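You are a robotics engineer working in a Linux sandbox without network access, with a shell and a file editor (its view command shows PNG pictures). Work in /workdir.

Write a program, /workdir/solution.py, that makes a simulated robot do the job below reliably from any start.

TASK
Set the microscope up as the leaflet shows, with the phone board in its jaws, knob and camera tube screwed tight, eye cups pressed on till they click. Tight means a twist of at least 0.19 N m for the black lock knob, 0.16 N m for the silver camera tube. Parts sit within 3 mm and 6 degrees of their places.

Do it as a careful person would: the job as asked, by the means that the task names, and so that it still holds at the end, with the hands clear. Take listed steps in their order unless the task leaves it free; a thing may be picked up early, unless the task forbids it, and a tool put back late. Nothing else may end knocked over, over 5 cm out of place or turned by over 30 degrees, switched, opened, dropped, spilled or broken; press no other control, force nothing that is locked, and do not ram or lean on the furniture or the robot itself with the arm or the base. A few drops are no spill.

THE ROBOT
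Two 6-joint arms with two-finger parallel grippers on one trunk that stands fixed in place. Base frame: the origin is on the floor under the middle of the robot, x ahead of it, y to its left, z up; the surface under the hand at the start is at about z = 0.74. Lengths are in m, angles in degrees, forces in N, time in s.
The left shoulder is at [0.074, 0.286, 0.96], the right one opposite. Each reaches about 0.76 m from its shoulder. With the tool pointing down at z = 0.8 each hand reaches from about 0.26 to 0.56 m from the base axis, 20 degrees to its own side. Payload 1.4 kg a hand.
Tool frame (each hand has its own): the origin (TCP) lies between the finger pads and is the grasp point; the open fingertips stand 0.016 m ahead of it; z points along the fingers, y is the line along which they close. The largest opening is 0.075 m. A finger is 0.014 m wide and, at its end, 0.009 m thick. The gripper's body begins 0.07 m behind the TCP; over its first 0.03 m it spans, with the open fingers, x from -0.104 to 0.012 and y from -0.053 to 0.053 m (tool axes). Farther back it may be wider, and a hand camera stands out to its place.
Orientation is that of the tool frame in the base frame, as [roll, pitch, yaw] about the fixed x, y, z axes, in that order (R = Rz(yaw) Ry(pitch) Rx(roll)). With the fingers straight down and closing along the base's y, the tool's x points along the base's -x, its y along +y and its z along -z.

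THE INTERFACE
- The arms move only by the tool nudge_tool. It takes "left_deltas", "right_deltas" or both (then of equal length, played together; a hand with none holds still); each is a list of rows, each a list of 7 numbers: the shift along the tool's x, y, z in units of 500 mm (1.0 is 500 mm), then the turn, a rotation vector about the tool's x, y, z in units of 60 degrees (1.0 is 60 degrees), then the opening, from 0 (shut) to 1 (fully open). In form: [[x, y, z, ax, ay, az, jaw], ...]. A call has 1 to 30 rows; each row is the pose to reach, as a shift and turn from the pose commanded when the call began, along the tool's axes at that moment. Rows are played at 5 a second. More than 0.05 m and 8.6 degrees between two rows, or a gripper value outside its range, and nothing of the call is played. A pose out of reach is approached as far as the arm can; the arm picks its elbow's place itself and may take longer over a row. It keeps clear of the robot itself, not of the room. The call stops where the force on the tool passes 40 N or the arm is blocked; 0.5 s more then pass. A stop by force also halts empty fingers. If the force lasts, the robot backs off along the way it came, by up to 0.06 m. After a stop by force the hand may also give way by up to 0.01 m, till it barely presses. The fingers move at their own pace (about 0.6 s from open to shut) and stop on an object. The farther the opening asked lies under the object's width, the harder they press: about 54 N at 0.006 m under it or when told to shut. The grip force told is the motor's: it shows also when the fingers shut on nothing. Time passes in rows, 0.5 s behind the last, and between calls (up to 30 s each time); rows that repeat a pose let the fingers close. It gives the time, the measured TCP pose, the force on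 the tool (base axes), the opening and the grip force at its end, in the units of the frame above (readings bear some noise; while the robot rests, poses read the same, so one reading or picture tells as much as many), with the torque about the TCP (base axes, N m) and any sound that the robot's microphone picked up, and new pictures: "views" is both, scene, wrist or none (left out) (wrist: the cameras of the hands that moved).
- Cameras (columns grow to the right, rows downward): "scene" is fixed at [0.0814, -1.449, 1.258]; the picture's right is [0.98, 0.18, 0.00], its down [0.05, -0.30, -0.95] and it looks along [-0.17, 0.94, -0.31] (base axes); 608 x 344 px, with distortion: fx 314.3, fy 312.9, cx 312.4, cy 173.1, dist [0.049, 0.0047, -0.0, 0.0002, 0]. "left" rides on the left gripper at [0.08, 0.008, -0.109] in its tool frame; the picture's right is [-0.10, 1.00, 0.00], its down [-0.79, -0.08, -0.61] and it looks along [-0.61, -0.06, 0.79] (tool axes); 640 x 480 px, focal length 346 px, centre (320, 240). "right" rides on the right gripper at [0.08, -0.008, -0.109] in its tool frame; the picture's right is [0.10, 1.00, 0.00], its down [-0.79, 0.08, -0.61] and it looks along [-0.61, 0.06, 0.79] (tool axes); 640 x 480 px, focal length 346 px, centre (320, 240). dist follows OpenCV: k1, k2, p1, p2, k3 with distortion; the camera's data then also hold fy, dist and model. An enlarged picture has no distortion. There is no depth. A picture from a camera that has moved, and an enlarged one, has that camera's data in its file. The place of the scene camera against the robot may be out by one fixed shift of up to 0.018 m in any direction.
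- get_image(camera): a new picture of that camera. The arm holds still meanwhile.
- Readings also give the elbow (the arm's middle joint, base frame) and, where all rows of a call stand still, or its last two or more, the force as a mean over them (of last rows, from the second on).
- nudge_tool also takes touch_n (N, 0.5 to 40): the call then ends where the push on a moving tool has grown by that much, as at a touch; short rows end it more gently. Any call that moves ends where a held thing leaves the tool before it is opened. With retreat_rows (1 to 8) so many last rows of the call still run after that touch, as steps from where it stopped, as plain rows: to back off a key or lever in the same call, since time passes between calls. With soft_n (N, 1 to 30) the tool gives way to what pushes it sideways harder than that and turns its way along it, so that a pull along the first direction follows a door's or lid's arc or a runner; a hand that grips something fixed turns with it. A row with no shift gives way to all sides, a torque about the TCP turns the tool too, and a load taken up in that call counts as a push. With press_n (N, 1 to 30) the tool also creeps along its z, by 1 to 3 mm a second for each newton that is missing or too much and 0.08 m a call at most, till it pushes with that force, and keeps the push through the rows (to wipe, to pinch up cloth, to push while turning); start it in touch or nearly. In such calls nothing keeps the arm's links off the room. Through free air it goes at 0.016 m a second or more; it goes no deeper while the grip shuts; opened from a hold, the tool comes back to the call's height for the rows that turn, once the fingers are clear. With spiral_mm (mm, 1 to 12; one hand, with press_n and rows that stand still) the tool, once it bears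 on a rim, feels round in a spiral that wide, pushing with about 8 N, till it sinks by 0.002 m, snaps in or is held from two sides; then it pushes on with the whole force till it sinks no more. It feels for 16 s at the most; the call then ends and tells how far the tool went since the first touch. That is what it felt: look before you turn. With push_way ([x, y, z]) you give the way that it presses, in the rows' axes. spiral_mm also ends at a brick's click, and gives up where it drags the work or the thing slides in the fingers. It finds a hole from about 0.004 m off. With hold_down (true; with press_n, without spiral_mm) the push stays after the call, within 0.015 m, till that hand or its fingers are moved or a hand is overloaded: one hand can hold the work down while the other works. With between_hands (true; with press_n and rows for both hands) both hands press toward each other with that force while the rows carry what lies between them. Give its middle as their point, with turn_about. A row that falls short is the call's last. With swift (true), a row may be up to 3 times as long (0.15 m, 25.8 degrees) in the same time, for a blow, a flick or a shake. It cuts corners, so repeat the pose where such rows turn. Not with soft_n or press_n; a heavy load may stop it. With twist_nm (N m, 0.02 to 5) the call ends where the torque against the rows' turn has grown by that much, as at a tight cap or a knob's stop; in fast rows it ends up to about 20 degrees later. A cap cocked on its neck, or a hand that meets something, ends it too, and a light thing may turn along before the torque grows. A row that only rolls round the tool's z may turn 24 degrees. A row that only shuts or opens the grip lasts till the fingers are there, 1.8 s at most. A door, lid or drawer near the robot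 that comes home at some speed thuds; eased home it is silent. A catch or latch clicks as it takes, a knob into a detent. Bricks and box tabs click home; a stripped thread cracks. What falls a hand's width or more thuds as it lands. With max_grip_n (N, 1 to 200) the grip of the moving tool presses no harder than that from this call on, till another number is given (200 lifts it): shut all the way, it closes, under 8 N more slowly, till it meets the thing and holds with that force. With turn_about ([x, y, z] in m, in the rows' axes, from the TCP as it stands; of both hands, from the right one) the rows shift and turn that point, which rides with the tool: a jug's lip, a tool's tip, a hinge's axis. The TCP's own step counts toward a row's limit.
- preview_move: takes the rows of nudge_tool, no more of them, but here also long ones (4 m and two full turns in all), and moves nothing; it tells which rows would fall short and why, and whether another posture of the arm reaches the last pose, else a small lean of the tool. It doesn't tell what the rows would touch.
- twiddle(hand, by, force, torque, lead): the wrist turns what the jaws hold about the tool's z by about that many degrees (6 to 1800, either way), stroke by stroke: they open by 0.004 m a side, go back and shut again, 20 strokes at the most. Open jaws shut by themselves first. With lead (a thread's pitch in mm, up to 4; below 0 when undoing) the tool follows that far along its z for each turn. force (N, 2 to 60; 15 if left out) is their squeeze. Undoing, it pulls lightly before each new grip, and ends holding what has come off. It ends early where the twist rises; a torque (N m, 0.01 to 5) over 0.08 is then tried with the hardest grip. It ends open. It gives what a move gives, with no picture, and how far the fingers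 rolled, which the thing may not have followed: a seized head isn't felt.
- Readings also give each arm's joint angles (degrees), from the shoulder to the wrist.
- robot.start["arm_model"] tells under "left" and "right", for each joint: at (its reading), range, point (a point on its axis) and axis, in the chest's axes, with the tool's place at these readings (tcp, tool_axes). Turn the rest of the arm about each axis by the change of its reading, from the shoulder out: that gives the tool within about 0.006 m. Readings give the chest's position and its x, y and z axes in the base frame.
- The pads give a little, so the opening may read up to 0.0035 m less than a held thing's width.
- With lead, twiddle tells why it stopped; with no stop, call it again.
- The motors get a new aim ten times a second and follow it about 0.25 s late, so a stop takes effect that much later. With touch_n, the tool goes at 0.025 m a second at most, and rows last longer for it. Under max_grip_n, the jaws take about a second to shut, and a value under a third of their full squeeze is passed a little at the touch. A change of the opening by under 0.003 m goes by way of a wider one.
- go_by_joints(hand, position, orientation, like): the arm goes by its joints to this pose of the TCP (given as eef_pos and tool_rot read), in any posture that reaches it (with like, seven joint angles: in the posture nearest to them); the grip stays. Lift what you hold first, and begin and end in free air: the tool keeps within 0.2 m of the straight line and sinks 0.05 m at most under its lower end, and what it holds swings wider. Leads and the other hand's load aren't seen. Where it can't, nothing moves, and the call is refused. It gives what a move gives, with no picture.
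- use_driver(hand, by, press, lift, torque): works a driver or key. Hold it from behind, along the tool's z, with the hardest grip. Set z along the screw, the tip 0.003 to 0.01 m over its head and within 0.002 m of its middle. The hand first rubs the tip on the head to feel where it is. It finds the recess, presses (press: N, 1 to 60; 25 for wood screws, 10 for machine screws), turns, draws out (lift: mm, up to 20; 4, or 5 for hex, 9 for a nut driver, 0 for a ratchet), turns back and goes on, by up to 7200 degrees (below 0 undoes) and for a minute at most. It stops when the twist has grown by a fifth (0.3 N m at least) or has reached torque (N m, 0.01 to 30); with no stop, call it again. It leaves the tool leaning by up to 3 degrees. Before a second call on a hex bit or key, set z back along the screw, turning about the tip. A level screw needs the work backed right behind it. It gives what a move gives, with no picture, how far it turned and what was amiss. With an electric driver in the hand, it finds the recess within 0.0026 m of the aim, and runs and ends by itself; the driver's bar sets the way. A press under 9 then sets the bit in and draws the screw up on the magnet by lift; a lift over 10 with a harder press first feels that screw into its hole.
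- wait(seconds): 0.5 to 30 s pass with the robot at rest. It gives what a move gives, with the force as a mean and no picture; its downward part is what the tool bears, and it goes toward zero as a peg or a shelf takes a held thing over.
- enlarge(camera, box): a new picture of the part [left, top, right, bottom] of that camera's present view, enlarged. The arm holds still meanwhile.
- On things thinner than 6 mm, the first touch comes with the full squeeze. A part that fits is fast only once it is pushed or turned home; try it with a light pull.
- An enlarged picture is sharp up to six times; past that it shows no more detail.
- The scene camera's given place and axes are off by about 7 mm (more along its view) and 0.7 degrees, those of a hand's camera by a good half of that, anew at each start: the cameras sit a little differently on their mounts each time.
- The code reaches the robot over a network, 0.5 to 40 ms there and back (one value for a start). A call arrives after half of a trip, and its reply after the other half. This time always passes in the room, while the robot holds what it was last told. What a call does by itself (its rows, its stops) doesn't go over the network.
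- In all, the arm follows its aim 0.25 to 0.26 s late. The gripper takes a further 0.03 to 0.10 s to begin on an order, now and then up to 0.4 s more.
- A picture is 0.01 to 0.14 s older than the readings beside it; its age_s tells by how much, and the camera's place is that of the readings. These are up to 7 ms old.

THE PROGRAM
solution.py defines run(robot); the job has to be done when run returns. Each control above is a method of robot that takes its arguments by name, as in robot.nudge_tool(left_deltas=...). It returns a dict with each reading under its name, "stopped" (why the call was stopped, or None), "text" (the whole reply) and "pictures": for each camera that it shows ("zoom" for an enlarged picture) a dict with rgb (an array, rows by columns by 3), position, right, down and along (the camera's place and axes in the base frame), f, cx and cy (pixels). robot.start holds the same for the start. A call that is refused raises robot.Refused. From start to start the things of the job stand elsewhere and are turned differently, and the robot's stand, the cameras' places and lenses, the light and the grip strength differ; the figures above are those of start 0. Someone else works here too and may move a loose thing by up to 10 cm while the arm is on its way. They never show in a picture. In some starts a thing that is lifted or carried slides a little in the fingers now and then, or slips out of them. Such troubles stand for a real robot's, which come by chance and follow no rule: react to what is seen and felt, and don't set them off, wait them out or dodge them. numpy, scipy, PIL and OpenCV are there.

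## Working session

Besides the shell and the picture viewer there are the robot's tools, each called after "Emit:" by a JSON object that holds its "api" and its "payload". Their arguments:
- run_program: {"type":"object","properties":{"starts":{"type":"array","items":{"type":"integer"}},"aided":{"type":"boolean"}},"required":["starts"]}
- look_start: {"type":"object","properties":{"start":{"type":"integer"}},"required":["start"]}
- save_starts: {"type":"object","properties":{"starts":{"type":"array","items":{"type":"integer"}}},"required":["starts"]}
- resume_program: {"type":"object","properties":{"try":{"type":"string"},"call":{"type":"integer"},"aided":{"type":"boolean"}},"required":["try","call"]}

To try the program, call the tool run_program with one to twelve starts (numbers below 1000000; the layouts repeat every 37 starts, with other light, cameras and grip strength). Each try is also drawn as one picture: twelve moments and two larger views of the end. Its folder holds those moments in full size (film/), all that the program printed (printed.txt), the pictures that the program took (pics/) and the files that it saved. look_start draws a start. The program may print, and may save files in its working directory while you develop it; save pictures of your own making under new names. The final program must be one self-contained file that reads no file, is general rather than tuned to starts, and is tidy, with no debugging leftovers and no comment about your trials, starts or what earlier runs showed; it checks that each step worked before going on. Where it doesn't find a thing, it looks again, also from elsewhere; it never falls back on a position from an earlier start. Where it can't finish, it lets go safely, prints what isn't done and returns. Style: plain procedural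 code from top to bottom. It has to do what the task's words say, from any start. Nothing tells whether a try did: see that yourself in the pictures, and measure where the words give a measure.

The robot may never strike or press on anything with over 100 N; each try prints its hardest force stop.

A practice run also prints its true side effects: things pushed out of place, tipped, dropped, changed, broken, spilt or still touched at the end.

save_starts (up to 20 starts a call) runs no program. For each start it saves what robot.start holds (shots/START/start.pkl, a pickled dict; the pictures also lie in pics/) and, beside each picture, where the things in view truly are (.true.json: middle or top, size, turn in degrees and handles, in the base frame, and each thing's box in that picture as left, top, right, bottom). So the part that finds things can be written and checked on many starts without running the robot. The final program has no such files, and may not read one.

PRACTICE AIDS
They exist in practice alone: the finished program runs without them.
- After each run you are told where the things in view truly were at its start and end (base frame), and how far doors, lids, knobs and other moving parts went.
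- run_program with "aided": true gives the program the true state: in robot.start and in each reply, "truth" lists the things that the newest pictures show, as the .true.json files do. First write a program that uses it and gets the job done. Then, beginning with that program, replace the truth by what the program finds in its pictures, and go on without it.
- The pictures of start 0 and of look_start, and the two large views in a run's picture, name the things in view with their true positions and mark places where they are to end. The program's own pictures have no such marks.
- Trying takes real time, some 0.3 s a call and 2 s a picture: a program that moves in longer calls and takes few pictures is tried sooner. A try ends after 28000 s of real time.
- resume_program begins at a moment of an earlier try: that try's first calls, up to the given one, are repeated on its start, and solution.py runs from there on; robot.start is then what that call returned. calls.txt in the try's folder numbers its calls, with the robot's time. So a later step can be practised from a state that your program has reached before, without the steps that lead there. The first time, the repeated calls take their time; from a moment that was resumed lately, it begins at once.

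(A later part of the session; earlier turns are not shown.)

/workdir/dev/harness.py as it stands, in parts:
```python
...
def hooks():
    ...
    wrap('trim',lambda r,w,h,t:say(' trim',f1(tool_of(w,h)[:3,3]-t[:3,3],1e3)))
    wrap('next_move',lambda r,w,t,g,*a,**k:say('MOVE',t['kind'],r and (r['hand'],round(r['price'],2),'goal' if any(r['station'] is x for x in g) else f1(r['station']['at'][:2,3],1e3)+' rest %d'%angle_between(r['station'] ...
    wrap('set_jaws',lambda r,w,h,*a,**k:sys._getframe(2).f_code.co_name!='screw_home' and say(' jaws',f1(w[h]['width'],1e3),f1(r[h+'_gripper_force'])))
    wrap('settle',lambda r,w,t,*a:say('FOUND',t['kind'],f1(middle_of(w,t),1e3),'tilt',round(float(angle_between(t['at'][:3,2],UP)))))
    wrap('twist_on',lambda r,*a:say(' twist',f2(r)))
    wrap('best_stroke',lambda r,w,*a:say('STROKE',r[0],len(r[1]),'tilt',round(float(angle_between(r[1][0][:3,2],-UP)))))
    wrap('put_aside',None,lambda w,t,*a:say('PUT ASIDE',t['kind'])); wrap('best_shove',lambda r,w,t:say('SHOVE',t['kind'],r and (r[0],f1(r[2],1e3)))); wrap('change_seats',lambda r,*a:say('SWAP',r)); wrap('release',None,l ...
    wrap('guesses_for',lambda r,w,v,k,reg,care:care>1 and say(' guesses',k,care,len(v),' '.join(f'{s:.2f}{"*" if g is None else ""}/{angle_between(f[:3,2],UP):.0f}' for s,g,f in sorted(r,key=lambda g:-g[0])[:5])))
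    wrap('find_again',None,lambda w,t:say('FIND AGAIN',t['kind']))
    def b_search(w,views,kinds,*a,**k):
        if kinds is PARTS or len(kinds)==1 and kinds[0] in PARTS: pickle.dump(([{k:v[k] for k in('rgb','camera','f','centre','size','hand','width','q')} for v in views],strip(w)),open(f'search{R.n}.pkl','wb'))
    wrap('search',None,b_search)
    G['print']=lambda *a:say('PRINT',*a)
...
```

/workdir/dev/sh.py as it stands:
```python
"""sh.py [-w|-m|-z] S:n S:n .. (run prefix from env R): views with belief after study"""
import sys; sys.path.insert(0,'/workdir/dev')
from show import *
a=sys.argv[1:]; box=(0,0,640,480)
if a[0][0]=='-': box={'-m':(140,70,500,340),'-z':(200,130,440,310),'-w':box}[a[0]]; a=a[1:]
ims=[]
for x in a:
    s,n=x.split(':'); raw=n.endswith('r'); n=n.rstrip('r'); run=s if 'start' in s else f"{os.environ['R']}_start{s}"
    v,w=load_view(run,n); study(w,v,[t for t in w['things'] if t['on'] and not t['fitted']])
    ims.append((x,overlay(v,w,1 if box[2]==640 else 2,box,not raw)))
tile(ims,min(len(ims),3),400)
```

Emit:
{"api": "run_program", "payload": {"starts": [2,11,12,13,14,15,17,18], "aided": true}}

```text
start 2: the program ran to its end; ended at 1907 s after 754 calls; force stops 0; side effects: none; picture: runs/043_start2/film.png
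truly, at the start (base frame, m): microscope base middle [0.329, -0.06, 0.773], turned -89.0 degrees; white stage plate middle [0.253, -0.302, 0.745], turned -82.0 degrees; brown board jaw middle [0.275, 0.428, 0.753], turned -88.0 degrees; spot lamp middle [0.517, 0.141, 0.749], turned 64.0 degrees; brown board jaw middle [0.5, -0.012, 0.753], turned 176.0 degrees; spot lamp middle [0.613, 0.25, 0.749], turned -90.0 degrees; green phone board middle [0.278, -0.457, 0.754], turned -95.0 degrees; square column middle [0.554, 0.327, 0.817], turned -69.0 degrees; black spacer sleeve middle [0.628, -0.408, 0.764], turned 68.0 degrees; blue focus arm middle [0.437, -0.448, 0.765], turned -91.0 degrees; binocular body middle [0.401, -0.315, 0.802], turned 53.0 degrees; eyepiece middle [0.59, 0.019, 0.766], turned 22.0 degrees; eyepiece middle [0.574, -0.096, 0.766], turned 102.0 degrees; red eyepiece camera middle [0.524, 0.048, 0.768], turned -7.0 degrees; black lock knob middle [0.539, -0.233, 0.749], turned 39.0 degrees; rubber eye cup middle [0.495, 0.425, 0.747], turned -98.0 degrees
truly, at the end (base frame, m): microscope base middle [0.329, -0.06, 0.773], turned -89.0 degrees; white stage plate middle [0.295, -0.061, 0.765], turned 91.0 degrees; spot lamp middle [0.349, -0.132, 0.801], turned -89.0 degrees; brown board jaw middle [0.296, -0.1, 0.774], turned -90.0 degrees; green phone board middle [0.296, -0.06, 0.781], turned -89.0 degrees; black spacer sleeve middle [0.4, -0.059, 0.83], turned 91.0 degrees; blue focus arm middle [0.339, -0.06, 0.878], turned -89.0 degrees; binocular body middle [0.293, -0.06, 0.89], turned -89.0 degrees; eyepiece middle [0.251, -0.09, 0.949], turned -80.0 degrees; eyepiece middle [0.25, -0.03, 0.949], turned 157.0 degrees; red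 eyepiece camera middle [0.313, -0.06, 0.959], turned -126.0 degrees; black lock knob middle [0.399, -0.059, 0.914], turned -104.0 degrees; rubber eye cup middle [0.239, -0.091, 0.973], turned 96.0 degrees; rubber eye cup middle [0.238, -0.031, 0.973], turned 101.0 degrees; board stand middle [0.278, -0.457, 0.746], turned -95.0 degrees; label feeder middle [0.466, 0.585, 0.777], turned -90.0 degrees

start 11: the program ran to its end; ended at 1601 s after 622 calls; force stops 0; side effects: none; picture: runs/043_start11/film.png
truly, at the start (base frame, m): microscope base middle [0.293, -0.092, 0.773], turned -90.0 degrees; white stage plate middle [0.304, -0.341, 0.745], turned 94.0 degrees; brown board jaw middle [0.303, 0.319, 0.753], turned -2.0 degrees; spot lamp middle [0.386, 0.331, 0.749], turned 110.0 degrees; brown board jaw middle [0.304, 0.398, 0.753], turned 122.0 degrees; spot lamp middle [0.478, 0.356, 0.749], turned -153.0 degrees; green phone board middle [0.295, -0.454, 0.754], turned -103.0 degrees; square column middle [0.541, 0.381, 0.817], turned -170.0 degrees; black spacer sleeve middle [0.447, -0.394, 0.764], turned 105.0 degrees; blue focus arm middle [0.61, -0.473, 0.765], turned 86.0 degrees; binocular body middle [0.43, -0.284, 0.802], turned -168.0 degrees; eyepiece middle [0.521, -0.06, 0.766], turned 152.0 degrees; eyepiece middle [0.567, 0.149, 0.766], turned 90.0 degrees; red eyepiece camera middle [0.448, -0.112, 0.768], turned -57.0 degrees; black lock knob middle [0.221, -0.24, 0.749], turned 34.0 degrees; rubber eye cup middle [0.526, 0.215, 0.747], turned -126.0 degrees
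truly, at the end (base frame, m): microscope base middle [0.293, -0.092, 0.773], turned -90.0 degrees; spot lamp middle [0.312, -0.02, 0.801], turned -90.0 degrees; blue focus arm middle [0.303, -0.092, 0.878], turned -90.0 degrees; binocular body middle [0.256, -0.092, 0.89], turned -90.0 degrees; eyepiece middle [0.213, -0.062, 0.949], turned -117.0 degrees; eyepiece middle [0.214, -0.122, 0.949], turned -34.0 degrees; black lock knob middle [0.363, -0.092, 0.914], turned -176.0 degrees; rubber eye cup middle [0.202, -0.123, 0.973], turned -137.0 degrees; rubber eye cup middle [0.201, -0.062, 0.973], turned -74.0 degrees; return label middle [0.371, 0.585, 0.815], turned -90.0 degrees; board stand middle [0.295, -0.454, 0.746], turned -103.0 degrees; label feeder middle [0.416, 0.585, 0.777], turned -90.0 degrees; red mailer right inner wall middle [0.3, 0.723, 0.741], turned to 0.0 degrees (shut 90.0, open 0.0); red mailer right wall top middle [0.3, 0.758, 0.741], turned to 0.0 degrees (shut 90.0, open 0.0); red mailer right front ear middle [0.215, 0.806, 0.741], turned to -0.0 degrees (shut 90.0, open 0.0); red mailer right outer wall middle [0.3, 0.794, 0.741], turned to -0.0 degrees (shut 90.0, open 0.0)
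truly, parts that move: red mailer right inner wall turns from 90 (shut) to 0 (open) degrees: 0 at the start, 0 to 0 on the way, 0 at the end; red mailer right wall top turns from 90 (shut) to 0 (open) degrees: 0 at the start, 0 to 0 on the way, 0 at the end; red mailer right front ear turns from 90 (shut) to 0 (open) degrees: -0 at the start, -0 to -0 on the way, -0 at the end; red mailer right outer wall turns from 90 (shut) to 0 (open) degrees: -0 at the start, -0 to -0 on the way, -0 at the end
FAILED tube Trouble('the tube is not where it was')

start 12: the program ran to its end; ended at 4353 s after 2162 calls; force stops 0; side effects: none; picture: runs/043_start12/film.png
truly, at the start (base frame, m): microscope base middle [0.521, -0.024, 0.773], turned 11.0 degrees; white stage plate middle [0.303, -0.203, 0.745], turned -98.0 degrees; brown board jaw middle [0.409, 0.391, 0.759], turned 102.0 degrees; spot lamp middle [0.579, 0.289, 0.749], turned 36.0 degrees; brown board jaw middle [0.585, 0.188, 0.753], turned 33.0 degrees; spot lamp middle [0.611, 0.417, 0.749], turned 0.0 degrees; green phone board middle [0.31, -0.396, 0.754], turned -64.0 degrees; square column middle [0.674, 0.3, 0.817], turned 122.0 degrees; black spacer sleeve middle [0.546, -0.26, 0.764], turned -29.0 degrees; blue focus arm middle [0.483, -0.45, 0.765], turned -82.0 degrees; binocular body middle [0.427, -0.247, 0.802], turned -47.0 degrees; eyepiece middle [0.32, 0.428, 0.766], turned -35.0 degrees; eyepiece middle [0.334, -0.033, 0.766], turned 149.0 degrees; red eyepiece camera middle [0.414, 0.229, 0.773], turned -88.0 degrees; black lock knob middle [0.636, -0.297, 0.749], turned 104.0 degrees; rubber eye cup middle [0.413, 0.394, 0.747], turned -65.0 degrees
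truly, at the end (base frame, m): microscope base middle [0.521, -0.024, 0.773], turned 11.0 degrees; white stage plate middle [0.528, -0.056, 0.765], turned -169.0 degrees; brown board jaw middle [0.489, -0.064, 0.774], turned -169.0 degrees; spot lamp middle [0.589, 0.009, 0.801], turned 11.0 degrees; brown board jaw middle [0.566, -0.048, 0.774], turned 11.0 degrees; spot lamp middle [0.447, -0.018, 0.801], turned 11.0 degrees; green phone board middle [0.528, -0.055, 0.781], turned 11.0 degrees; black spacer sleeve middle [0.508, 0.047, 0.83], turned 11.0 degrees; blue focus arm middle [0.52, -0.013, 0.878], turned 11.0 degrees; binocular body middle [0.529, -0.058, 0.89], turned 12.0 degrees; eyepiece middle [0.509, -0.106, 0.949], turned 56.0 degrees; eyepiece middle [0.568, -0.094, 0.949], turned 64.0 degrees; red eyepiece camera middle [0.525, -0.039, 0.959], turned -118.0 degrees; black lock knob middle [0.509, 0.046, 0.914], turned 140.0 degrees; rubber eye cup middle [0.57, -0.105, 0.973], turned -160.0 degrees; rubber eye cup middle [0.512, -0.118, 0.973], turned -83.0 degrees

start 13: the program ran to its end; ended at 2190 s after 902 calls; force stops 0; side effects: none; picture: runs/043_start13/film.png
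truly, at the start (base frame, m): microscope base middle [0.277, -0.158, 0.773], turned -94.0 degrees; white stage plate middle [0.248, -0.347, 0.745], turned -76.0 degrees; brown board jaw middle [0.309, 0.251, 0.755], turned 167.0 degrees; spot lamp middle [0.209, -0.028, 0.749], turned -85.0 degrees; brown board jaw middle [0.265, 0.331, 0.753], turned 67.0 degrees; spot lamp middle [0.486, 0.112, 0.749], turned 64.0 degrees; green phone board middle [0.283, -0.549, 0.754], turned -121.0 degrees; square column middle [0.459, -0.022, 0.817], turned -87.0 degrees; black spacer sleeve middle [0.499, -0.095, 0.764], turned -136.0 degrees; blue focus arm middle [0.477, -0.474, 0.765], turned -84.0 degrees; binocular body middle [0.479, -0.344, 0.802], turned 53.0 degrees; eyepiece middle [0.519, 0.272, 0.766], turned 122.0 degrees; eyepiece middle [0.433, -0.131, 0.766], turned -100.0 degrees; red eyepiece camera middle [0.222, 0.272, 0.768], turned -13.0 degrees; black lock knob middle [0.355, -0.309, 0.749], turned -69.0 degrees; rubber eye cup middle [0.351, 0.391, 0.747], turned -17.0 degrees
truly, at the end (base frame, m): microscope base middle [0.277, -0.158, 0.773], turned -94.0 degrees; spot lamp middle [0.301, -0.088, 0.801], turned -94.0 degrees; black spacer sleeve middle [0.347, -0.164, 0.83], turned -94.0 degrees; blue focus arm middle [0.287, -0.159, 0.878], turned -94.0 degrees; binocular body middle [0.242, -0.155, 0.89], turned -95.0 degrees; eyepiece middle [0.202, -0.122, 0.949], turned 2.0 degrees; red eyepiece camera middle [0.261, -0.157, 0.959], turned 9.0 degrees; black lock knob middle [0.347, -0.164, 0.914], turned -22.0 degrees; rubber eye cup middle [0.184, -0.181, 0.973], turned 97.0 degrees; rubber eye cup middle [0.189, -0.121, 0.973],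 turned 73.0 degrees; silver camera tube middle [0.262, -0.157, 0.936], turned 168.0 degrees; return label middle [0.371, 0.535, 0.815], turned -90.0 degrees; red mailer right inner wall middle [0.3, 0.673, 0.741], turned to 0.0 degrees (shut 90.0, open 0.0); label feeder middle [0.416, 0.535, 0.777], turned -90.0 degrees; red mailer right wall top middle [0.3, 0.708, 0.741], turned to 0.0 degrees (shut 90.0, open 0.0); red mailer right front ear middle [0.215, 0.756, 0.741], turned to -0.0 degrees (shut 90.0, open 0.0)
truly, parts that move: red mailer right inner wall turns from 90 (shut) to 0 (open) degrees: 0 at the start, 0 to 0 on the way, 0 at the end; red mailer right wall top turns from 90 (shut) to 0 (open) degrees: 0 at the start, 0 to 0 on the way, 0 at the end; red mailer right front ear turns from 90 (shut) to 0 (open) degrees: -0 at the start, -0 to -0 on the way, -0 at the end

start 14: the program ran to its end; ended at 2200 s after 850 calls; force stops 0; side effects: none; picture: runs/043_start14/film.png
truly, at the start (base frame, m): microscope base middle [0.415, -0.187, 0.773], turned -121.0 degrees; white stage plate middle [0.258, -0.428, 0.745], turned -82.0 degrees; brown board jaw middle [0.223, 0.089, 0.75], turned -60.0 degrees; spot lamp middle [0.534, 0.229, 0.749], turned 177.0 degrees; brown board jaw middle [0.228, -0.005, 0.75], turned -149.0 degrees; spot lamp middle [0.6, -0.198, 0.749], turned -150.0 degrees; green phone board middle [0.265, -0.552, 0.754], turned -66.0 degrees; square column middle [0.455, 0.07, 0.822], turned -90.0 degrees; black spacer sleeve middle [0.565, -0.376, 0.764], turned 5.0 degrees; blue focus arm middle [0.508, -0.566, 0.765], turned 44.0 degrees; binocular body middle [0.381, -0.402, 0.802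], turned -2.0 degrees; eyepiece middle [0.429, 0.209, 0.766], turned 109.0 degrees; eyepiece middle [0.608, 0.053, 0.766], turned 37.0 degrees; red eyepiece camera middle [0.37, 0.07, 0.773], turned -90.0 degrees; black lock knob middle [0.386, -0.511, 0.749], turned -98.0 degrees; rubber eye cup middle [0.361, 0.225, 0.747], turned -170.0 degrees
truly, at the end (base frame, m): microscope base middle [0.415, -0.187, 0.773], turned -121.0 degrees; white stage plate middle [0.387, -0.17, 0.765], turned 59.0 degrees; brown board jaw middle [0.407, -0.137, 0.774], turned 59.0 degrees; spot lamp middle [0.395, -0.259, 0.801], turned -121.0 degrees; brown board jaw middle [0.366, -0.203, 0.774], turned -122.0 degrees; spot lamp middle [0.469, -0.136, 0.801], turned -121.0 degrees; green phone board middle [0.387, -0.17, 0.781], turned -121.0 degrees; black spacer sleeve middle [0.477, -0.224, 0.83], turned 59.0 degrees; blue focus arm middle [0.425, -0.193, 0.878], turned -121.0 degrees; binocular body middle [0.385, -0.168, 0.89], turned -122.0 degrees; eyepiece middle [0.365, -0.12, 0.949], turned -124.0 degrees; eyepiece middle [0.333, -0.171, 0.949], turned -75.0 degrees; red eyepiece camera middle [0.402, -0.178, 0.959], turned -122.0 degrees; black lock knob middle [0.476, -0.224, 0.914], turned 65.0 degrees; rubber eye cup middle [0.355, -0.113, 0.973], turned -139.0 degrees; rubber eye cup middle [0.323, -0.164, 0.973], turned -77.0 degrees

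start 15: the program ran to its end; ended at 2097 s after 820 calls; force stops 0; side effects: none; picture: runs/043_start15/film.png
truly, at the start (base frame, m): microscope base middle [0.285, -0.097, 0.773], turned -92.0 degrees; white stage plate middle [0.27, -0.292, 0.745], turned -49.0 degrees; spot lamp middle [0.485, 0.193, 0.749], turned 44.0 degrees; brown board jaw middle [0.445, -0.074, 0.753], turned -144.0 degrees; spot lamp middle [0.503, 0.081, 0.749], turned -1.0 degrees; green phone board middle [0.291, -0.409, 0.754], turned -83.0 degrees; square column middle [0.18, 0.132, 0.817], turned -14.0 degrees; black spacer sleeve middle [0.532, -0.127, 0.764], turned -121.0 degrees; blue focus arm middle [0.423, -0.492, 0.765], turned -88.0 degrees; binocular body middle [0.411, -0.319, 0.802], turned -112.0 degrees; eyepiece middle [0.365, 0.323, 0.766], turned 0.0 degrees; eyepiece middle [0.46, -0.003, 0.766], turned -123.0 degrees; red eyepiece camera middle [0.246, 0.047, 0.768], turned -102.0 degrees; black lock knob middle [0.461, -0.185, 0.749], turned 111.0 degrees; rubber eye cup middle [0.356, 0.404, 0.747], turned -167.0 degrees; silver camera tube middle [0.296, 0.403, 0.757], turned -60.0 degrees
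truly, at the end (base frame, m): microscope base middle [0.285, -0.097, 0.773], turned -92.0 degrees; white stage plate middle [0.252, -0.096, 0.765], turned -92.0 degrees; brown board jaw middle [0.254, -0.057, 0.774], turned 88.0 degrees; spot lamp middle [0.307, -0.026, 0.801], turned -92.0 degrees; brown board jaw middle [0.25, -0.136, 0.774], turned -92.0 degrees; spot lamp middle [0.302, -0.17, 0.801], turned -92.0 degrees; green phone board middle [0.252, -0.096, 0.781], turned -92.0 degrees; black spacer sleeve middle [0.356, -0.1, 0.83], turned -92.0 degrees; blue focus arm middle [0.296, -0.098, 0.878], turned -92.0 degrees; binocular body middle [0.25, -0.095, 0.89], turned -93.0 degrees; red eyepiece camera middle [0.269, -0.097, 0.959], turned -94.0 degrees; black lock knob middle [0.356, -0.1, 0.914], turned 154.0 degrees; rubber eye cup middle [0.193, -0.122, 0.973], turned 30.0 degrees; silver camera tube middle [0.27, -0.097, 0.936], turned -108.0 degrees; return label middle [0.37, 0.585, 0.815], turned -90.0 degrees; label feeder middle [0.416, 0.585, 0.777], turned -90.0 degrees

start 17: the program ran to its end; ended at 3178 s after 1722 calls; force stops 0; side effects: none; picture: runs/043_start17/film.png
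truly, at the start (base frame, m): microscope base middle [0.411, -0.057, 0.773], turned -89.0 degrees; white stage plate middle [0.392, -0.241, 0.745], turned 84.0 degrees; brown board jaw middle [0.321, 0.08, 0.753], turned -63.0 degrees; spot lamp middle [0.565, 0.061, 0.749], turned 23.0 degrees; brown board jaw middle [0.351, 0.442, 0.753], turned 111.0 degrees; spot lamp middle [0.634, -0.014, 0.749], turned -76.0 degrees; green phone board middle [0.341, -0.366, 0.754], turned -119.0 degrees; square column middle [0.618, 0.162, 0.817], turned -123.0 degrees; black spacer sleeve middle [0.636, -0.227, 0.764], turned 10.0 degrees; blue focus arm middle [0.491, -0.438, 0.765], turned -74.0 degrees; binocular body middle [0.509, -0.244, 0.802], turned -159.0 degrees; eyepiece middle [0.694, 0.284, 0.766], turned -20.0 degrees; eyepiece middle [0.584, 0.265, 0.766], turned -112.0 degrees; red eyepiece camera middle [0.569, -0.098, 0.768], turned -108.0 degrees; black lock knob middle [0.43, -0.345, 0.749], turned -90.0 degrees; rubber eye cup middle [0.459, 0.502, 0.747], turned 33.0 degrees
truly, at the end (base frame, m): microscope base middle [0.41, -0.057, 0.773], turned -89.0 degrees; white stage plate middle [0.377, -0.058, 0.765], turned 91.0 degrees; brown board jaw middle [0.378, -0.097, 0.774], turned -90.0 degrees; spot lamp middle [0.429, 0.015, 0.801], turned -89.0 degrees; brown board jaw middle [0.377, -0.018, 0.774], turned 91.0 degrees; spot lamp middle [0.431, -0.129, 0.801], turned -89.0 degrees; black spacer sleeve middle [0.482, -0.057, 0.83], turned -89.0 degrees; blue focus arm middle [0.421, -0.057, 0.878], turned -89.0 degrees; binocular body middle [0.375, -0.057, 0.89], turned -89.0 degrees; eyepiece middle [0.332, -0.087, 0.949], turned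 168.0 degrees; eyepiece middle [0.332, -0.028, 0.949], turned 132.0 degrees; red eyepiece camera middle [0.505, -0.232, 0.768], turned 16.0 degrees; black lock knob middle [0.481, -0.056, 0.914], turned -43.0 degrees; rubber eye cup middle [0.32, -0.088, 0.973], turned -87.0 degrees; rubber eye cup middle [0.319, -0.028, 0.973], turned -48.0 degrees; silver camera tube middle [0.395, -0.057, 0.936], turned 168.0 degrees
FAILED camera Trouble('no way was found to bring the camera to its place')

start 18: the program ran to its end; ended at 1795 s after 724 calls; force stops 0; side effects: none; picture: runs/043_start18/film.png
truly, at the start (base frame, m): microscope base middle [0.378, -0.101, 0.773], turned -93.0 degrees; white stage plate middle [0.375, -0.298, 0.745], turned -120.0 degrees; brown board jaw middle [0.3, 0.402, 0.753], turned -120.0 degrees; spot lamp middle [0.445, 0.421, 0.749], turned -21.0 degrees; brown board jaw middle [0.408, 0.371, 0.753], turned -131.0 degrees; spot lamp middle [0.596, -0.016, 0.749], turned 178.0 degrees; green phone board middle [0.299, -0.428, 0.754], turned -89.0 degrees; square column middle [0.339, 0.317, 0.817], turned -63.0 degrees; black spacer sleeve middle [0.601, -0.108, 0.764], turned -52.0 degrees; blue focus arm middle [0.489, -0.494, 0.765], turned -102.0 degrees; binocular body middle [0.575, -0.355, 0.802], turned -85.0 degrees; eyepiece middle [0.608, 0.204, 0.766], turned 39.0 degrees; eyepiece middle [0.567, -0.176, 0.766], turned 18.0 degrees; red eyepiece camera middle [0.602, 0.126, 0.768], turned -84.0 degrees; black lock knob middle [0.506, -0.25, 0.749], turned -85.0 degrees; rubber eye cup middle [0.551, 0.335, 0.747], turned 54.0 degrees
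truly, at the end (base frame, m): microscope base middle [0.375, -0.106, 0.773], turned -90.0 degrees; white stage plate middle [0.341, -0.106, 0.765], turned -90.0 degrees; brown board jaw middle [0.34, -0.066, 0.774], turned 91.0 degrees; spot lamp middle [0.394, -0.034, 0.801], turned -90.0 degrees; brown board jaw middle [0.341, -0.145, 0.774], turned -89.0 degrees; spot lamp middle [0.394, -0.178, 0.801], turned -90.0 degrees; black spacer sleeve middle [0.446, -0.105, 0.83], turned -89.0 degrees; blue focus arm middle [0.385, -0.106, 0.878], turned -90.0 degrees; binocular body middle [0.34, -0.105, 0.89], turned -91.0 degrees; eyepiece middle [0.297, -0.135, 0.949], turned -80.0 degrees; eyepiece middle [0.297, -0.075, 0.949], turned 140.0 degrees; red eyepiece camera middle [0.36, -0.106, 0.959], turned -124.0 degrees; rubber eye cup middle [0.284, -0.135, 0.973], turned -3.0 degrees; rubber eye cup middle [0.285, -0.075, 0.973], turned -78.0 degrees; silver camera tube middle [0.36, -0.106, 0.936], turned -55.0 degrees; board stand middle [0.298, -0.429, 0.746], turned -89.0 degrees
```

```bash
cd /workdir; sed -n 25,36p tmp/top.txt; for s in 2 11 12 13 14 15 17 18; do echo "== $s"; grep -a -E "STATE|PRINT|FAILED|SHOVE|ASIDE|SWAP|RELEASE|AGAIN|STOPPED|SHORT|REFUSED|FAR" runs/043_start$s/log.txt | sed -E 's/ [0-9]+s\]/]/; s/STATE s[0-9]+ after //; s/PRINT Trying again: //; s/FIND AGAIN/FA/' | cut -c1-60 | awk '{k=$0; sub(/^\[[0-9]+\]/,"",k); if(k==p){n++}else{if(n)printf "(x%d) ",n+1; printf "%s ",$0; n=0}; p=k}' | cut -c1-1500; echo; done
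```

```text
  PID USER      PR  NI    VIRT    RES    SHR S  %CPU  %MEM     TIME+ COMMAND
 3377 agent     20   0  697076 318040  52988 R  26.6   7.8   0:38.91 python3.13
 3402 agent     20   0  680244 300376  52408 R  26.6   7.4   0:24.43 python3.13
 3419 agent     20   0  682808 303028  52460 R  26.6   7.4   0:23.88 python3.13
 3388 agent     20   0  691072 312296  53080 R  22.2   7.6   0:38.07 python3.13
 3391 agent     20   0  682312 303280  53004 R  22.2   7.4   0:35.79 python3.13
 3394 agent     20   0  698620 319888  53108 R  22.2   7.8   0:40.07 python3.13
 3422 agent     20   0  685028 305116  52336 R  22.2   7.5   0:23.05 python3.13
 3426 agent     20   0  683640 303700  52232 R  22.2   7.4   0:23.81 python3.13
    1 root      10 -10   77204  20276   9996 S   0.0   0.5   1:15.31 process_a+
    2 root      20   0       0      0      0 S   0.0   0.0   0:00.00 kthreadd
    3 root      20   0       0      0      0 S   0.0   0.0   0:00.00 pool_work+
== 2
[83] STATE s0 missing [] [104] plate [160] jaw [195] board [351] lamp [370] column [390] sleeve [405] arm [498] STOPPED stopped in row 4 (right hand): the torque grew [506] knob [537] body [594] STOPPED stopped in row 4 (right hand): the torque grew [603] tube [615] STOPPED stopped in row 9 (left hand): the held thing l [615] the camera left the fingers. [615] FA camera [646] camera [652] the fingers did not get round the eyepiece. [652] FA eyepiece [710] eyepiece [750] cup 

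== 11
[78] STATE s0 missing [] [97] plate [149] jaw [171] board [289] lamp [305] column [323] sleeve [342] arm [439] knob [456] body [460] the tube is not where it was. [460] FA tube [468] the tube is not where it was. [468] FA tube [476] the tube is not where it was. [476] FA tube [484] the tube is not where it was. [484] FA tube [492] the tube is not where it was. [492] FA tube [500] the tube is not where it was. [500] FA tube [508] the tube is not where it was. [508] FA tube [516] the tube is not where it was. [516] FA tube [524] FAILED tube Trouble('the tube is not where it was') [529] failed tube [565] eyepiece [619] cup 

== 12
[131] STATE s0 missing [] [158] plate [237] the jaw did not go in. [237] FA base [269] jaw [291] board [472] the fingers did not get round the lamp. [472] FA lamp [478] the fingers did not get round the lamp. [478] FA lamp [484] the fingers did not get round the lamp. [484] FA lamp [490] the fingers did not get round the lamp. [490] FA lamp [498] the fingers did not get round the lamp. [498] FA lamp [741] the lamp did not go in. [741] FA base [782] the lamp did not go in. [782] FA base [839] lamp [839] PUT ASIDE cup [874] column [876] the sleeve is not where it was. [876] FA sleeve [901] sleeve [919] arm [946] STOPPED stopped in row 5 (left hand): the torque grew  [963] FAR -1.0 -0.6 -0.7 -0.2 -5.3 -6.2 None [972] STOPPED stopped in row 5 (left hand): the torque grew  [998] STOPPED stopped in row 4 (left hand): the torque grew  [1015] FAR -1.1 -0.9 -0.1 -0.6 -5.2 -6.4 None [1023] STOPPED stopped in row 4 (left hand): the torque grew (x2) [1075] STOPPED stopped in row 5 (left hand): the torque grew [1100] STOPPED stopped in row 4 (left hand): the torque grew [1126] STOPPED stopped in row 5 (left hand): the torque grew (x4) [1238] FAR -1.1 -0.9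 -0.2 -0.1 -4.8 -6.0 None [1246] STOPPED stopped in row 4 (left hand): the torque grew [1271] STOPPED stopped in row 5 (left hand): the torque grew [1288] FAR -1.1 -1.0 0.0 -0.4 -4.9 -6.4 None [1296] STOPPED stopped in row 5 (left hand): the torque grew (x2) [1323] FAR -0.4 -2.6 4.8 -5.6 -2.0 -6.4 None [1324] FAR -0.4 -2.0 3.7 -4.6 -2.2 -

== 13
[79] STATE s0 missing [] [96] plate [178] jaw [196] board [421] lamp [435] column [456] sleeve [461] the arm is not where it was. [461] FA arm [497] arm [526] STOPPED stopped in row 5 (right hand): the torque grew [530] FAR -0.0 1.2 -1.4 0.3 -0.0 6.1 None [531] FAR 0.0 1.4 -1.7 0.5 0.0 6.4 None [532] FAR -0.0 1.7 -2.0 0.8 -0.0 6.1 None [534] FAR 0.0 2.0 -2.3 1.0 0.0 6.4 None [535] FAR -0.1 2.0 -2.3 1.0 0.1 6.1 None [537] FAR -0.1 2.0 -2.4 1.1 0.0 6.2 None [539] FAR -0.2 2.0 -2.3 1.0 -0.0 6.0 None [540] FAR -0.1 2.1 -2.5 1.2 -0.0 6.2 None [541] FAR -0.2 2.1 -2.4 1.1 -0.1 6.1 None [617] STOPPED stopped in row 9 (right hand): the torque grew [627] knob [656] body [660] the tube is not where it was. [660] FA tube [668] the tube is not where it was. [668] FA tube [702] SHORT ar as the arm can: row 1 (row 1: the arm can't t [740] STOPPED stopped in row 21 (right hand): the torque gre [749] tube [775] camera [825] eyepiece [899] cup 

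== 14
[83] STATE s0 missing [] [110] plate [148] FA jaw [170] SWAP False [170] SHOVE jaw ('left', '0.0 110.0 0.0') [179] FA jaw [242] jaw [286] board [338] SWAP False [338] PUT ASIDE eyepiece [424] lamp [440] column [465] sleeve [481] arm [503] the fingers did not get round the knob. [503] FA knob [511] the fingers did not get round the knob. [511] FA knob [519] the fingers did not get round the knob. [519] FA knob [600] STOPPED stopped in row 21 (right hand): the held thing [627] STOPPED stopped in row 17 (right hand): the torque gre [651] STOPPED stopped in row 11 (right hand): the torque gre [660] knob [677] body [736] STOPPED stopped in row 4 (right hand): the torque grew [743] FAR -0.3 -0.3 0.3 0.4 0.7 6.4 None [747] tube [766] camera [802] eyepiece [846] cup 

== 15
[82] STATE s0 missing [] [101] plate [115] FA jaw [173] jaw [218] board [402] lamp [405] SHORT ar as the arm can: row 10 (row 10: the arm would [406] the fingers did not get round the column. [413] SHORT r as the arm can: row 12 (row 12: the arm would  [414] the fingers did not get round the column. [421] SHORT ar as the arm can: row 13 (row 13: the arm would [422] the fingers did not get round the column. [429] SHORT r as the arm can: row 10 (row 10: the arm would  [430] the fingers did not get round the column. [434] SHORT r as the arm can: row 13 (row 13: the arm would  [435] the fingers did not get round the column. [466] column [486] sleeve [501] arm [590] STOPPED stopped in row 4 (right hand): the torque grew [598] knob [616] body [679] tube [697] camera [736] eyepiece [756] SHORT r as the arm can: row 1 (row 1: the arm can't ta [765] the fingers did not get round the cup. [765] FA cup [775] the fingers did not get round the cup. [775] FA cup [817] cup 

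== 17
[82] STATE s0 missing [] [84] the plate is not where it was. [84] FA plate [112] plate [153] jaw [169] board [288] lamp [288] PUT ASIDE sleeve [323] column [341] sleeve [359] arm [388] STOPPED stopped in row 4 (right hand): the torque grew (x2) [430] FAR 0.4 -1.9 1.6 -1.7 2.0 6.4 None [438] STOPPED stopped in row 4 (right hand): the torque grew [455] FAR 0.4 -1.9 1.5 -1.7 1.9 6.4 None [463] STOPPED stopped in row 3 (right hand): the torque grew [488] STOPPED stopped in row 4 (right hand): the torque grew [505] FAR 0.4 -1.6 1.2 -1.5 1.9 6.7 None [518] STOPPED stopped in row 5 (right hand): the torque grew [522] FAR -0.0 -1.5 2.9 -3.1 0.4 6.0 None [523] FAR 0.1 -1.6 3.0 -3.0 0.5 6.1 None [524] FAR 0.1 -2.0 3.7 -3.5 0.6 6.0 None [535] FAR 0.4 -1.6 1.3 -1.4 2.0 7.5 None [544] STOPPED stopped in row 4 (right hand): the torque grew [571] STOPPED stopped in row 5 (right hand): the torque grew [588] FAR 0.4 -1.5 1.0 -1.5 1.9 6.9 None [596] STOPPED stopped in row 4 (right hand): the torque grew [613] FAR 0.4 -1.7 1.5 -1.7 1.8 6.2 None [621] STOPPED stopped in row 4 (right hand): the torque grew [650] STOPPED stopped in row 6 (right hand): the torque grew [679] STOPPED stopped in row 4 (right hand): the torque grew [704] STOPPED stopped in row 5 (right hand): the torque grew [706] FAR 0.0 -0.9 1.8 -2.3 0.5 6.1 None [707] FAR 0.0 -1.2 2.2 -2.6 0.6 6.3 None [708] FAR -0.0 -1.5 2.9 -3.1 0.6 6.4 None [709] FAR 0.1 -1.8 3.4 -3.4 0.6 6.2 None [710] FAR 0.1 -1.8 3.4 -3.4 0.7 6.3 None [711] FA

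== 18
[88] STATE s0 missing [] [105] plate [160] jaw [193] board [298] lamp [314] column [334] sleeve [338] the fingers did not get round the arm. [338] FA arm [372] arm [470] STOPPED stopped in row 21 (right hand): the held thing [498] STOPPED stopped in row 5 (right hand): the torque grew [503] FAR 0.1 1.7 -2.9 1.5 -0.2 7.1 None [504] FAR 0.1 1.9 -3.2 1.7 -0.1 7.4 None [508] knob [524] body [547] the tube is not where it was. [547] FA tube [599] STOPPED stopped in row 4 (right hand): the torque grew [606] tube [626] camera [666] eyepiece [684] SHORT r as the arm can: row 1 (row 1: the arm can't ta [685] FAR 0.3 5.3 -9.0 7.3 0.5 1.0 None [686] FAR 0.3 5.3 -8.9 7.1 0.5 1.0 None [690] the fingers did not get round the cup. [690] FA cup [691] FAR -0.5 1.0 -3.8 6.2 3.5 -1.0 None [716] SHORT r as the arm can: row 1 (row 1: the arm can't ta [717] FAR 0.4 7.1 -12.4 9.5 0.7 1.2 None [718] FAR 0.4 7.2 -12.2 9.2 0.7 1.1 None [718] cup [720] FAR 0.5 -2.6 -6.6 6.2 3.0 -1.1 None 
```

```bash
cd /workdir; for d in runs/043_*; do echo $d $(tail -1 $d/log.txt | cut -d' ' -f1-2) end $(stat -c %y $d/log.txt | cut -c12-19) $(ls $d/pics | wc -l); done; grep -a "^%Cpu" tmp/top.txt | cut -c1-60; for s in 12 17; do echo "== $s"; grep -a -E "STATE|PRINT|FAILED|SHOVE|ASIDE|SWAP|RELEASE|STROKE" runs/043_start$s/log.txt | sed -E 's/STATE s[0-9]+ after //; s/PRINT Trying again: //' | cut -c1-70 | awk '/ arm$/{f=1} f' | tr '\n' ' ' | cut -c1-2200; echo; done
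```

```text
runs/043_start11 [619 2436s] end 20:05:39 318
runs/043_start12 [2159 6981s] end 21:20:47 696
runs/043_start13 [899 3423s] end 20:21:30 398
runs/043_start14 [846 3438s] end 20:21:43 364
runs/043_start15 [817 3137s] end 20:17:20 372
runs/043_start17 [1719 4948s] end 20:46:55 418
runs/043_start18 [720 2899s] end 20:13:22 308
runs/043_start2 [750 2926s] end 20:13:47 324
%Cpu(s): 27.9 us,  7.0 sy,  0.0 ni, 65.1 id,  0.0 wa,  0.0 h
%Cpu(s):100.0 us,  0.0 sy,  0.0 ni,  0.0 id,  0.0 wa,  0.0 h
%Cpu(s):  0.0 us,  2.3 sy,  0.0 ni, 95.3 id,  0.0 wa,  0.0 h
%Cpu(s): 95.6 us,  4.4 sy,  0.0 ni,  0.0 id,  0.0 wa,  0.0 h
%Cpu(s):  2.6 us,  2.6 sy,  0.0 ni, 94.9 id,  0.0 wa,  0.0 h
%Cpu(s): 26.2 us,  4.8 sy,  0.0 ni, 66.7 id,  0.0 wa,  0.0 h
%Cpu(s): 95.8 us,  4.2 sy,  0.0 ni,  0.0 id,  0.0 wa,  0.0 h
%Cpu(s): 51.2 us,  2.4 sy,  0.0 ni, 46.3 id,  0.0 wa,  0.0 h
%Cpu(s): 51.2 us,  2.3 sy,  0.0 ni, 46.5 id,  0.0 wa,  0.0 h
%Cpu(s):  2.4 us,  2.4 sy,  0.0 ni, 95.2 id,  0.0 wa,  0.0 h
%Cpu(s):  0.0 us,  0.0 sy,  0.0 ni,100.0 id,  0.0 wa,  0.0 h
%Cpu(s):  0.0 us,  0.0 sy,  0.0 ni,100.0 id,  0.0 wa,  0.0 h
== 12
[919 3112s] arm [936 3164s] STROKE left 16 tilt 38 [1486 4590s] knob [1520 4692s] body [1538 4743s] STROKE right 13 tilt 39 [1599 4973s] tube [1631 5063s] camera [1719 5378s] the eyepiece did not go in. [1815 5691s] the eyepiece did not go in. [1870 5902s] the eyepiece did not go in. [1920 6100s] the eyepiece did not go in. [1970 6297s] the eyepiece did not go in. [2025 6536s] the eyepiece did not go in. [2054 6636s] eyepiece [2094 6762s] SWAP False [2094 6766s] SHOVE cup ('left', '-0.0 -25.0 0.0') [2115 6845s] the cup is not where it was. [2159 6981s] cup 

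== 17
[359 1477s] arm [378 1541s] STROKE right 20 tilt 15 [927 2765s] the knob does not get tight. [927 2767s] STROKE right 20 tilt 15 [1454 4003s] knob [1470 4063s] body [1487 4127s] STROKE right 24 tilt 7 [1539 4363s] tube [1548 4392s] the camera left the fingers. [1561 4433s] SWAP False [1561 4435s] SHOVE camera ('left', '-22.5 -39.0 0.0') [1579 4492s] SWAP False [1579 4494s] SHOVE camera ('right', '-77.8 -77.8 0.0') [1598 4557s] SWAP False [1598 4561s] SHOVE camera ('right', '-77.8 -77.8 0.0') [1610 4606s] SWAP False [1610 4610s] SHOVE camera ('right', '-106.3 -28.5 0.0') [1622 4649s] SWAP False [1622 4653s] SHOVE camera ('right', '0.0 25.0 0.0') [1633 4688s] SWAP False [1633 4689s] no way was found to bring the camera to its place. [1633 4691s] SWAP False [1633 4692s] no way was found to bring the camera to its place. [1633 4692s] SWAP False [1633 4694s] FAILED camera Trouble('no way was found to bring the came [1638 4706s] failed camera [1679 4812s] eyepiece [1719 4948s] cup 
```

```bash
cd /workdir; cat dev/lg.py; python dev/lg.py 043_start17 359 445 | cut -c1-150 | head -70
```

```text
"""lg.py RUN [from_call] [to_call] : compact log"""
import sys,re
L=open(f'/workdir/runs/{sys.argv[1]}/log.txt').read().split('\n'); a=int(sys.argv[2]) if len(sys.argv)>2 else 0; b=int(sys.argv[3]) if len(sys.argv)>3 else 1e9
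out=[];last=None;n=0
for l in L:
    m=re.match(r'\[(\d+) (\d+)s\] +(.*)',l)
    if m: n=int(m[1]); t=m[3].replace('np.float64','').replace("'",'')
    if not a<=n<=b: continue
    if not m: out.append(l[:200]); continue
    k=t.split(' ')[0]
    if k in('twist','h','trim','line_up','jaws','grip') and out: 
        out[-1]+=(' '+t.split(' ',1)[1] if k==last and k in('twist','h') else ' | '+t)
    else: out.append(f'{n} {t[:200]}')
    last=k
print('\n'.join(out))
359 look arm 0.70/1.0 [-0.7 -0.4 1.0 | 0.3 -0.2 -0.0] err -7.8 -2.1 0.4
359 STATE s7 after arm
359 MOVE knob (right, (1.32), 420.3 -349.4 rest 0, tilt, 15, -6.7 31.8 116.1 15.0 96.1 21.3)
361 look knob 0.76/0.6 [-0.7 0.2 -0.0 | 0.0 0.0 -1.4] err -10.3 -4.0 -0.3
362 follow 37.0 off(world) -0.2 0.5 -0.1 ang 0.5 F -3.8 1.3 1.6 | jaws 36.2 55.0
364 follow 30.0 off(world) -3.7 0.7 -3.2 ang 0.9 F -0.5 0.5 -2.6 | grip (0.75, slid, 5.6)
365 look knob 0.75/0.9 [2.1 -0.8 0.2 | -0.7 -0.9 -0.1] err -11.5 -3.6 0.2
365 MOVE knob (right, (0.22), goal, tilt, 14, 30.7 45.2 50.4 66.2 89.6 -0.4) | grip (0.71, slid, 1.9)
367 look base 0.77/1.3 err -7.6 -3.7 0.1 ; column 0.75/0.9 ; knob 0.71/1.7 [-0.9 0.2 -1.0 | 0.9 3.2 -0.1] err -8.9 -3.8 0.9 | line_up miss 1.09
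374 follow 6.0 off(world) -0.3 -1.2 7.0 ang 0.8 F 3.5 2.5 6.0 | h 1.1 1.1 | jaws 48.1 0.0
377 follow 45.0 off(world) 8.7 3.5 -3.7 ang 5.8 F 6.8 5.5 2.3
378 look knob 0.61/1.1 [-0.7 0.8 0.0 | 0.6 0.3 0.1] err -6.8 -2.8 -0.1
378 STROKE right 20 tilt 15
380 look knob 0.62/0.8 [0.1 -0.2 -0.5 | -0.3 -0.1 0.2] err -6.9 -2.9 -0.6
381 follow 37.0 off(world) 1.6 -1.2 0.4 ang 0.5 F 0.5 0.5 1.3 | twist 0.10
388 STOPPED stopped in row 4 (right hand): the torque grew by the amount asked; the commanded pose is 
388 follow 4.4 off(world) 1.4 -2.1 0.2 ang 137.5 F -6.8 -3.3 -4.5 | twist -0.07 0.02 0.08 0.06 0.09 0.06 0.07 0.10 0.11 0.08 0.08 0.12 0.07 0.10 0.10 
406 follow 45.0 off(world) 1.0 -3.4 -0.9 ang 2.6 F 0.3 0.3 -2.4
409 look knob 0.64/1.2 [-0.4 0.2 3.0 | -0.6 0.8 -0.1] err -6.3 -3.5 -1.2
410 follow 37.0 off(world) 1.3 -0.2 -0.8 ang 0.2 F 0.2 -0.2 2.0
413 STOPPED stopped in row 4 (right hand): the torque grew by the amount asked; the commanded pose is 
413 follow 4.4 off(world) 2.3 -5.3 0.4 ang 135.4 F -5.1 -3.3 -2.4 | twist -0.08 -0.06 0.09 0.09 0.08 0.11 0.14 0.12 0.10 0.10 0.12 0.16 0.13 0.07 0.11
430 FAR 0.4 -1.9 1.6 -1.7 2.0 6.4 None
431 follow 45.0 off(world) 0.3 -3.6 -2.6 ang 3.6 F 0.4 0.1 -2.2
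434 look knob 0.67/1.2 [-0.1 -0.1 3.0 | -1.2 -0.6 0.2] err -6.5 -3.5 -1.2
435 follow 37.0 off(world) 0.6 -0.8 -0.3 ang 0.3 F 0.8 -0.8 2.0
438 STOPPED stopped in row 4 (right hand): the torque grew by the amount asked; the commanded pose is 
438 follow 4.4 off(world) 1.8 -3.3 0.8 ang 135.1 F -6.3 -3.5 -1.8 | twist -0.13 0.01 0.10 0.07 0.11 0.10 0.10 0.11
```

```bash
cd /workdir; for s in 2 11 13 14 15 18; do echo "== $s"; python dev/lg.py 043_start$s | grep -a -E "twist|STROKE|STOPPED" | sed -E 's/follow [0-9.]+ off\(world\).* ang ([0-9.]+) F [-0-9. ]+\|/a\1/; s/STOPPED stopped in (row [0-9]+).*hand\): (.{14}).*/STOP \1 \2/; s/twist //; s/ 0\./ ./g; s/^[0-9]+ //' | tr '\n' ';' | cut -c1-1300; echo; done; grep -a -m2 "torque grew" runs/043_start17/calls.txt | cut -c1-600; sed -n 386,389p runs/043_start17/calls.txt | cut -c1-300
```

```text
== 2
STROKE right 24 tilt 0;a0.2 .09 .06 .08 .07 .05 .09 .08 .08 .08 .06 .10;STOP row 4 the torque gre;a4.7 .05 .15 .34 .57;STROKE right 24 tilt 7;a0.2 .08 .09 .07 .08 .09;STOP row 4 the torque gre;a17.4 -0.05 .01 .02 .12 .36 .47;STOP row 9 the held thing;

== 11
STROKE right 24 tilt 0;a0.3 .08 .11 .09 .09 .08 .08 .09 .09 .10 .08 .10 .40 .40 .75;

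== 13
STROKE right 24 tilt 0;a1.4 .06;STOP row 5 the torque gre;a157.4 -0.12 -0.01 .07 .08;FAR -0.0 1.2 -1.4 .3 -0.0 6.1 None | .11;FAR .0 1.4 -1.7 .5 .0 6.4 None | .05;FAR -0.0 1.7 -2.0 .8 -0.0 6.1 None | .10 .07;FAR .0 2.0 -2.3 1.0 .0 6.4 None | .11;FAR -0.1 2.0 -2.3 1.0 .1 6.1 None | .10 .08;FAR -0.1 2.0 -2.4 1.1 .0 6.2 None | .08 .09;FAR -0.2 2.0 -2.3 1.0 -0.0 6.0 None | .11;FAR -0.1 2.1 -2.5 1.2 -0.0 6.2 None | .10;FAR -0.2 2.1 -2.4 1.1 -0.1 6.1 None | .09;a2.3 .09 .11 .08 .10 .10 .09 .11 .11 .10 .10 .08;STOP row 9 the torque gre;a129.9 -0.09 .00 .11 .32 .40 .44 .49;STROKE right 24 tilt 7;a3.2 .09 .08 .08 .06 .06;STOP row 21 the torque gre;a44.1 -0.02 .02 .09 .25 .36 .54;

== 14
STROKE right 24 tilt 0;STROKE right 24 tilt 0;STROKE right 24 tilt 0;STROKE right 24 tilt 0;a0.3 trim -1.0 -0.7 -3.2 | trim -0.9 -1.2 -3.1 | .07 .09 .09 .08 .07 .07 .06 .08 .08 .08 .07 .08;STOP row 21 the held thing;a30.2 -0.01 .01 .05 .12 .12 .15 .15 .09 .18 .14 .13 .15 .16 .17 .15 .15;STOP row 17 the torque gre;a81.1 -0.04 .09 .05 -0.01 -0.04 -0.10 -0.04 .02 .00 -0.01 -0.01 .04 .03 .01 .02 -0.02;STOP row 11 the torque gre;a119.8 -0.10 -0.03 .14 .24 .44 .62;STROKE right 24 tilt 7;a0.4 trim -1.6 -0.3 1.1 | .05 .05 .05 .06 .04;STOP row 4 the torque gre;a18.9 -0.25 -0.20 -0.01 .04 .06 .18 .32;FAR -0.3 -0.3 .3 .4 .7 6.4 None | .47;

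== 15
STROKE right 24 tilt 0;a1.8 .05 .10 .13 .15 .10 .10 .10 .07 .09 .07 .05;STOP row 4 the torque gre;a5.4 .05 .17 .32 .52;STROKE right 24 tilt 7;a0.2 .08 .09 .09 .07 .10 .34 .34 .63;

== 18
STROKE right 24 tilt 0;a1.9 .08 .08 .07 .13 .08 .08 .11 .09 .10 .08 .08 .14;STOP row 21 the held thing;a30.4 -0.06 .08 .04 .10 .14 .08 .13 .12 .11 .16 .08 .17 .17 .17 .15 .15;STOP row 5 the torque gre;a163.3 -0.34 -0.23 -0.07 .07 .18;FAR .1 1.7 -2.9 1.5 -0.2 7.1 None | .40;FAR .1 1.9 -3.2 1.7 -0.1 7.4 None | .46;STROKE right 24 tilt 7;a0.2 .05 .07 .06 .07;STOP row 4 the torque gre;a10.9 .05 .12 .28 .44;

386 994.5 s nudge_tool
387 996.6 s nudge_tool
388 997.8 s nudge_tool
389 998.7 s nudge_tool
```

```bash
cd /workdir; python dev/lg.py 043_start11 456 478 | cut -c1-170; python dev/lg.py 043_start13 656 680 | cut -c1-170 | grep -a -E "look tube|FOUND"; python dev/lg.py 043_start17 82 95 | cut -c1-170| grep -a -E "look|FOUND"; python dev/lg.py 043_start18 540 560 | grep -a -E "look tube|FOUND" | cut -c1-150;  R=043 python dev/sh.py -z 11:460 13:660 18:547 17:84
```

```text
456 look body 0.60/0.9 [0.5 -1.3 0.3 | 0.3 0.2 0.1] err 11.1 -3.1 1.4
456 STATE s9 after body
456 MOVE tube (left, (3.81), 214.4 399.0 rest 0, tilt, 0, -26.3 15.1 146.5 22.5 91.7 -24.6)
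460 look tube 0.00/0.0 [-0.0 0.0 -0.0 | -0.0 0.0 -0.0]
460 PRINT Trying again: the tube is not where it was.
460 FIND AGAIN tube
462 look 
464 look 
466 look 
466 guesses tube 3 3 0.49/3 0.42*/3 0.40*/1 0.39/178 0.34*/174
466 FOUND tube 214.5 399.9 757.0 tilt 0
466 look tube 0.67/0.4 [-0.9 -0.9 0.0 | 0.1 -0.0 0.5]
466 look tube 0.66/1.0 [1.2 0.8 0.2 | -0.0 -0.1 -0.4]
466 look tube 0.03/1.0 [-0.3 1.7 0.1 | 0.2 0.0 0.1]
466 MOVE tube (left, (3.82), 213.9 399.5 rest 0, tilt, 0, -26.3 15.2 146.4 22.5 91.8 -25.3)
468 look tube 0.00/0.0 [0.0 0.0 -0.0 | 0.0 -0.0 -0.0]
468 PRINT Trying again: the tube is not where it was.
468 FIND AGAIN tube
470 look 
472 look 
474 look 
474 guesses tube 3 3 0.47/3 0.40*/3 0.37/178 0.32*/173 0.28*/84
474 FOUND tube 214.9 399.8 757.0 tilt 0
474 look tube 0.64/0.6 [-1.0 -1.1 0.0 | 0.0 -0.2 0.5]
474 look tube 0.65/1.0 [1.3 0.8 0.2 | -0.0 -0.1 0.2]
474 look tube 0.01/0.2 [-0.3 0.0 -0.1 | -0.0 0.0 0.0]
474 MOVE tube (left, (3.82), 214.1 399.5 rest 0, tilt, 0, -26.5 15.2 146.4 22.5 91.8 -24.3)
476 look tube 0.00/0.0 [-0.0 0.0 -0.0 | 0.0 -0.0 0.0]
476 PRINT Trying again: the tube is not where it was.
476 FIND AGAIN tube
478 look 
660 look tube 0.00/0.0 [0.0 0.0 -0.0 | 0.0 -0.0 0.0]
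666 FOUND tube 195.2 358.8 757.0 tilt 0
666 look tube 0.67/0.2 [-0.3 -0.6 0.0 | 0.0 0.0 0.2]
666 look tube 0.65/1.3 [0.2 1.7 0.3 | 0.1 -0.0 -0.1]
666 look tube 0.64/0.8 [-0.9 -0.9 -0.0 | -0.1 0.1 -0.3]
668 look tube 0.00/0.0 [0.0 0.0 0.0 | 0.0 0.0 0.0]
674 FOUND tube 195.4 358.8 757.0 tilt 0
674 look tube 0.67/0.4 [-0.2 -0.7 -0.0 | -0.0 -0.1 0.4]
674 look tube 0.66/1.2 [0.3 1.7 0.3 | 0.1 -0.0 0.0]
674 look tube 0.62/0.8 [-0.7 -1.1 -0.1 | -0.2 0.1 -0.0]
676 look tube 0.61/0.8 [0.3 0.0 -0.1 | 0.1 -0.3 -0.6]
680 look tube 0.41/1.4 [-1.3 -0.1 -0.2 | -0.1 1.5 0.0]
82 look 
82 FOUND lamp 628.1 -18.0 749.0 tilt 91
82 look lamp 0.67/0.7 [1.2 -0.2 0.5 | -0.2 0.1 -0.6] err -5.9 -3.6 -0.2
82 look lamp 0.68/1.4 [-0.9 -2.1 -1.2 | 0.3 0.7 -0.6] err -4.6 -2.7 -0.3
82 look lamp 0.63/1.2 [-0.4 1.9 -1.5 | 0.0 -0.2 0.5] err -4.5 -3.5 -0.2
84 look plate 0.05/1.9 [-0.8 -3.3 -0.1 | -0.0 0.0 3.3] err 70.4 10.5 -0.2
86 look 
88 look 
90 look 
92 look 
94 look 
542 look tube 0.76/4.0 [10.4 9.4 6.9 | -4.5 5.0 1.5]
547 look tube 0.26/2.7 [-1.2 -2.0 -2.5 | -0.1 0.1 0.1]
549 look tube 0.55/3.8 [-0.2 -4.8 -3.0 | 5.3 -4.2 0.0]
551 look tube 0.63/2.5 [1.3 -0.2 2.0 | 0.1 -2.0 -0.2]
555 look tube 0.63/0.6 [0.4 -0.6 -0.6 | 0.5 0.2 -0.0]
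```

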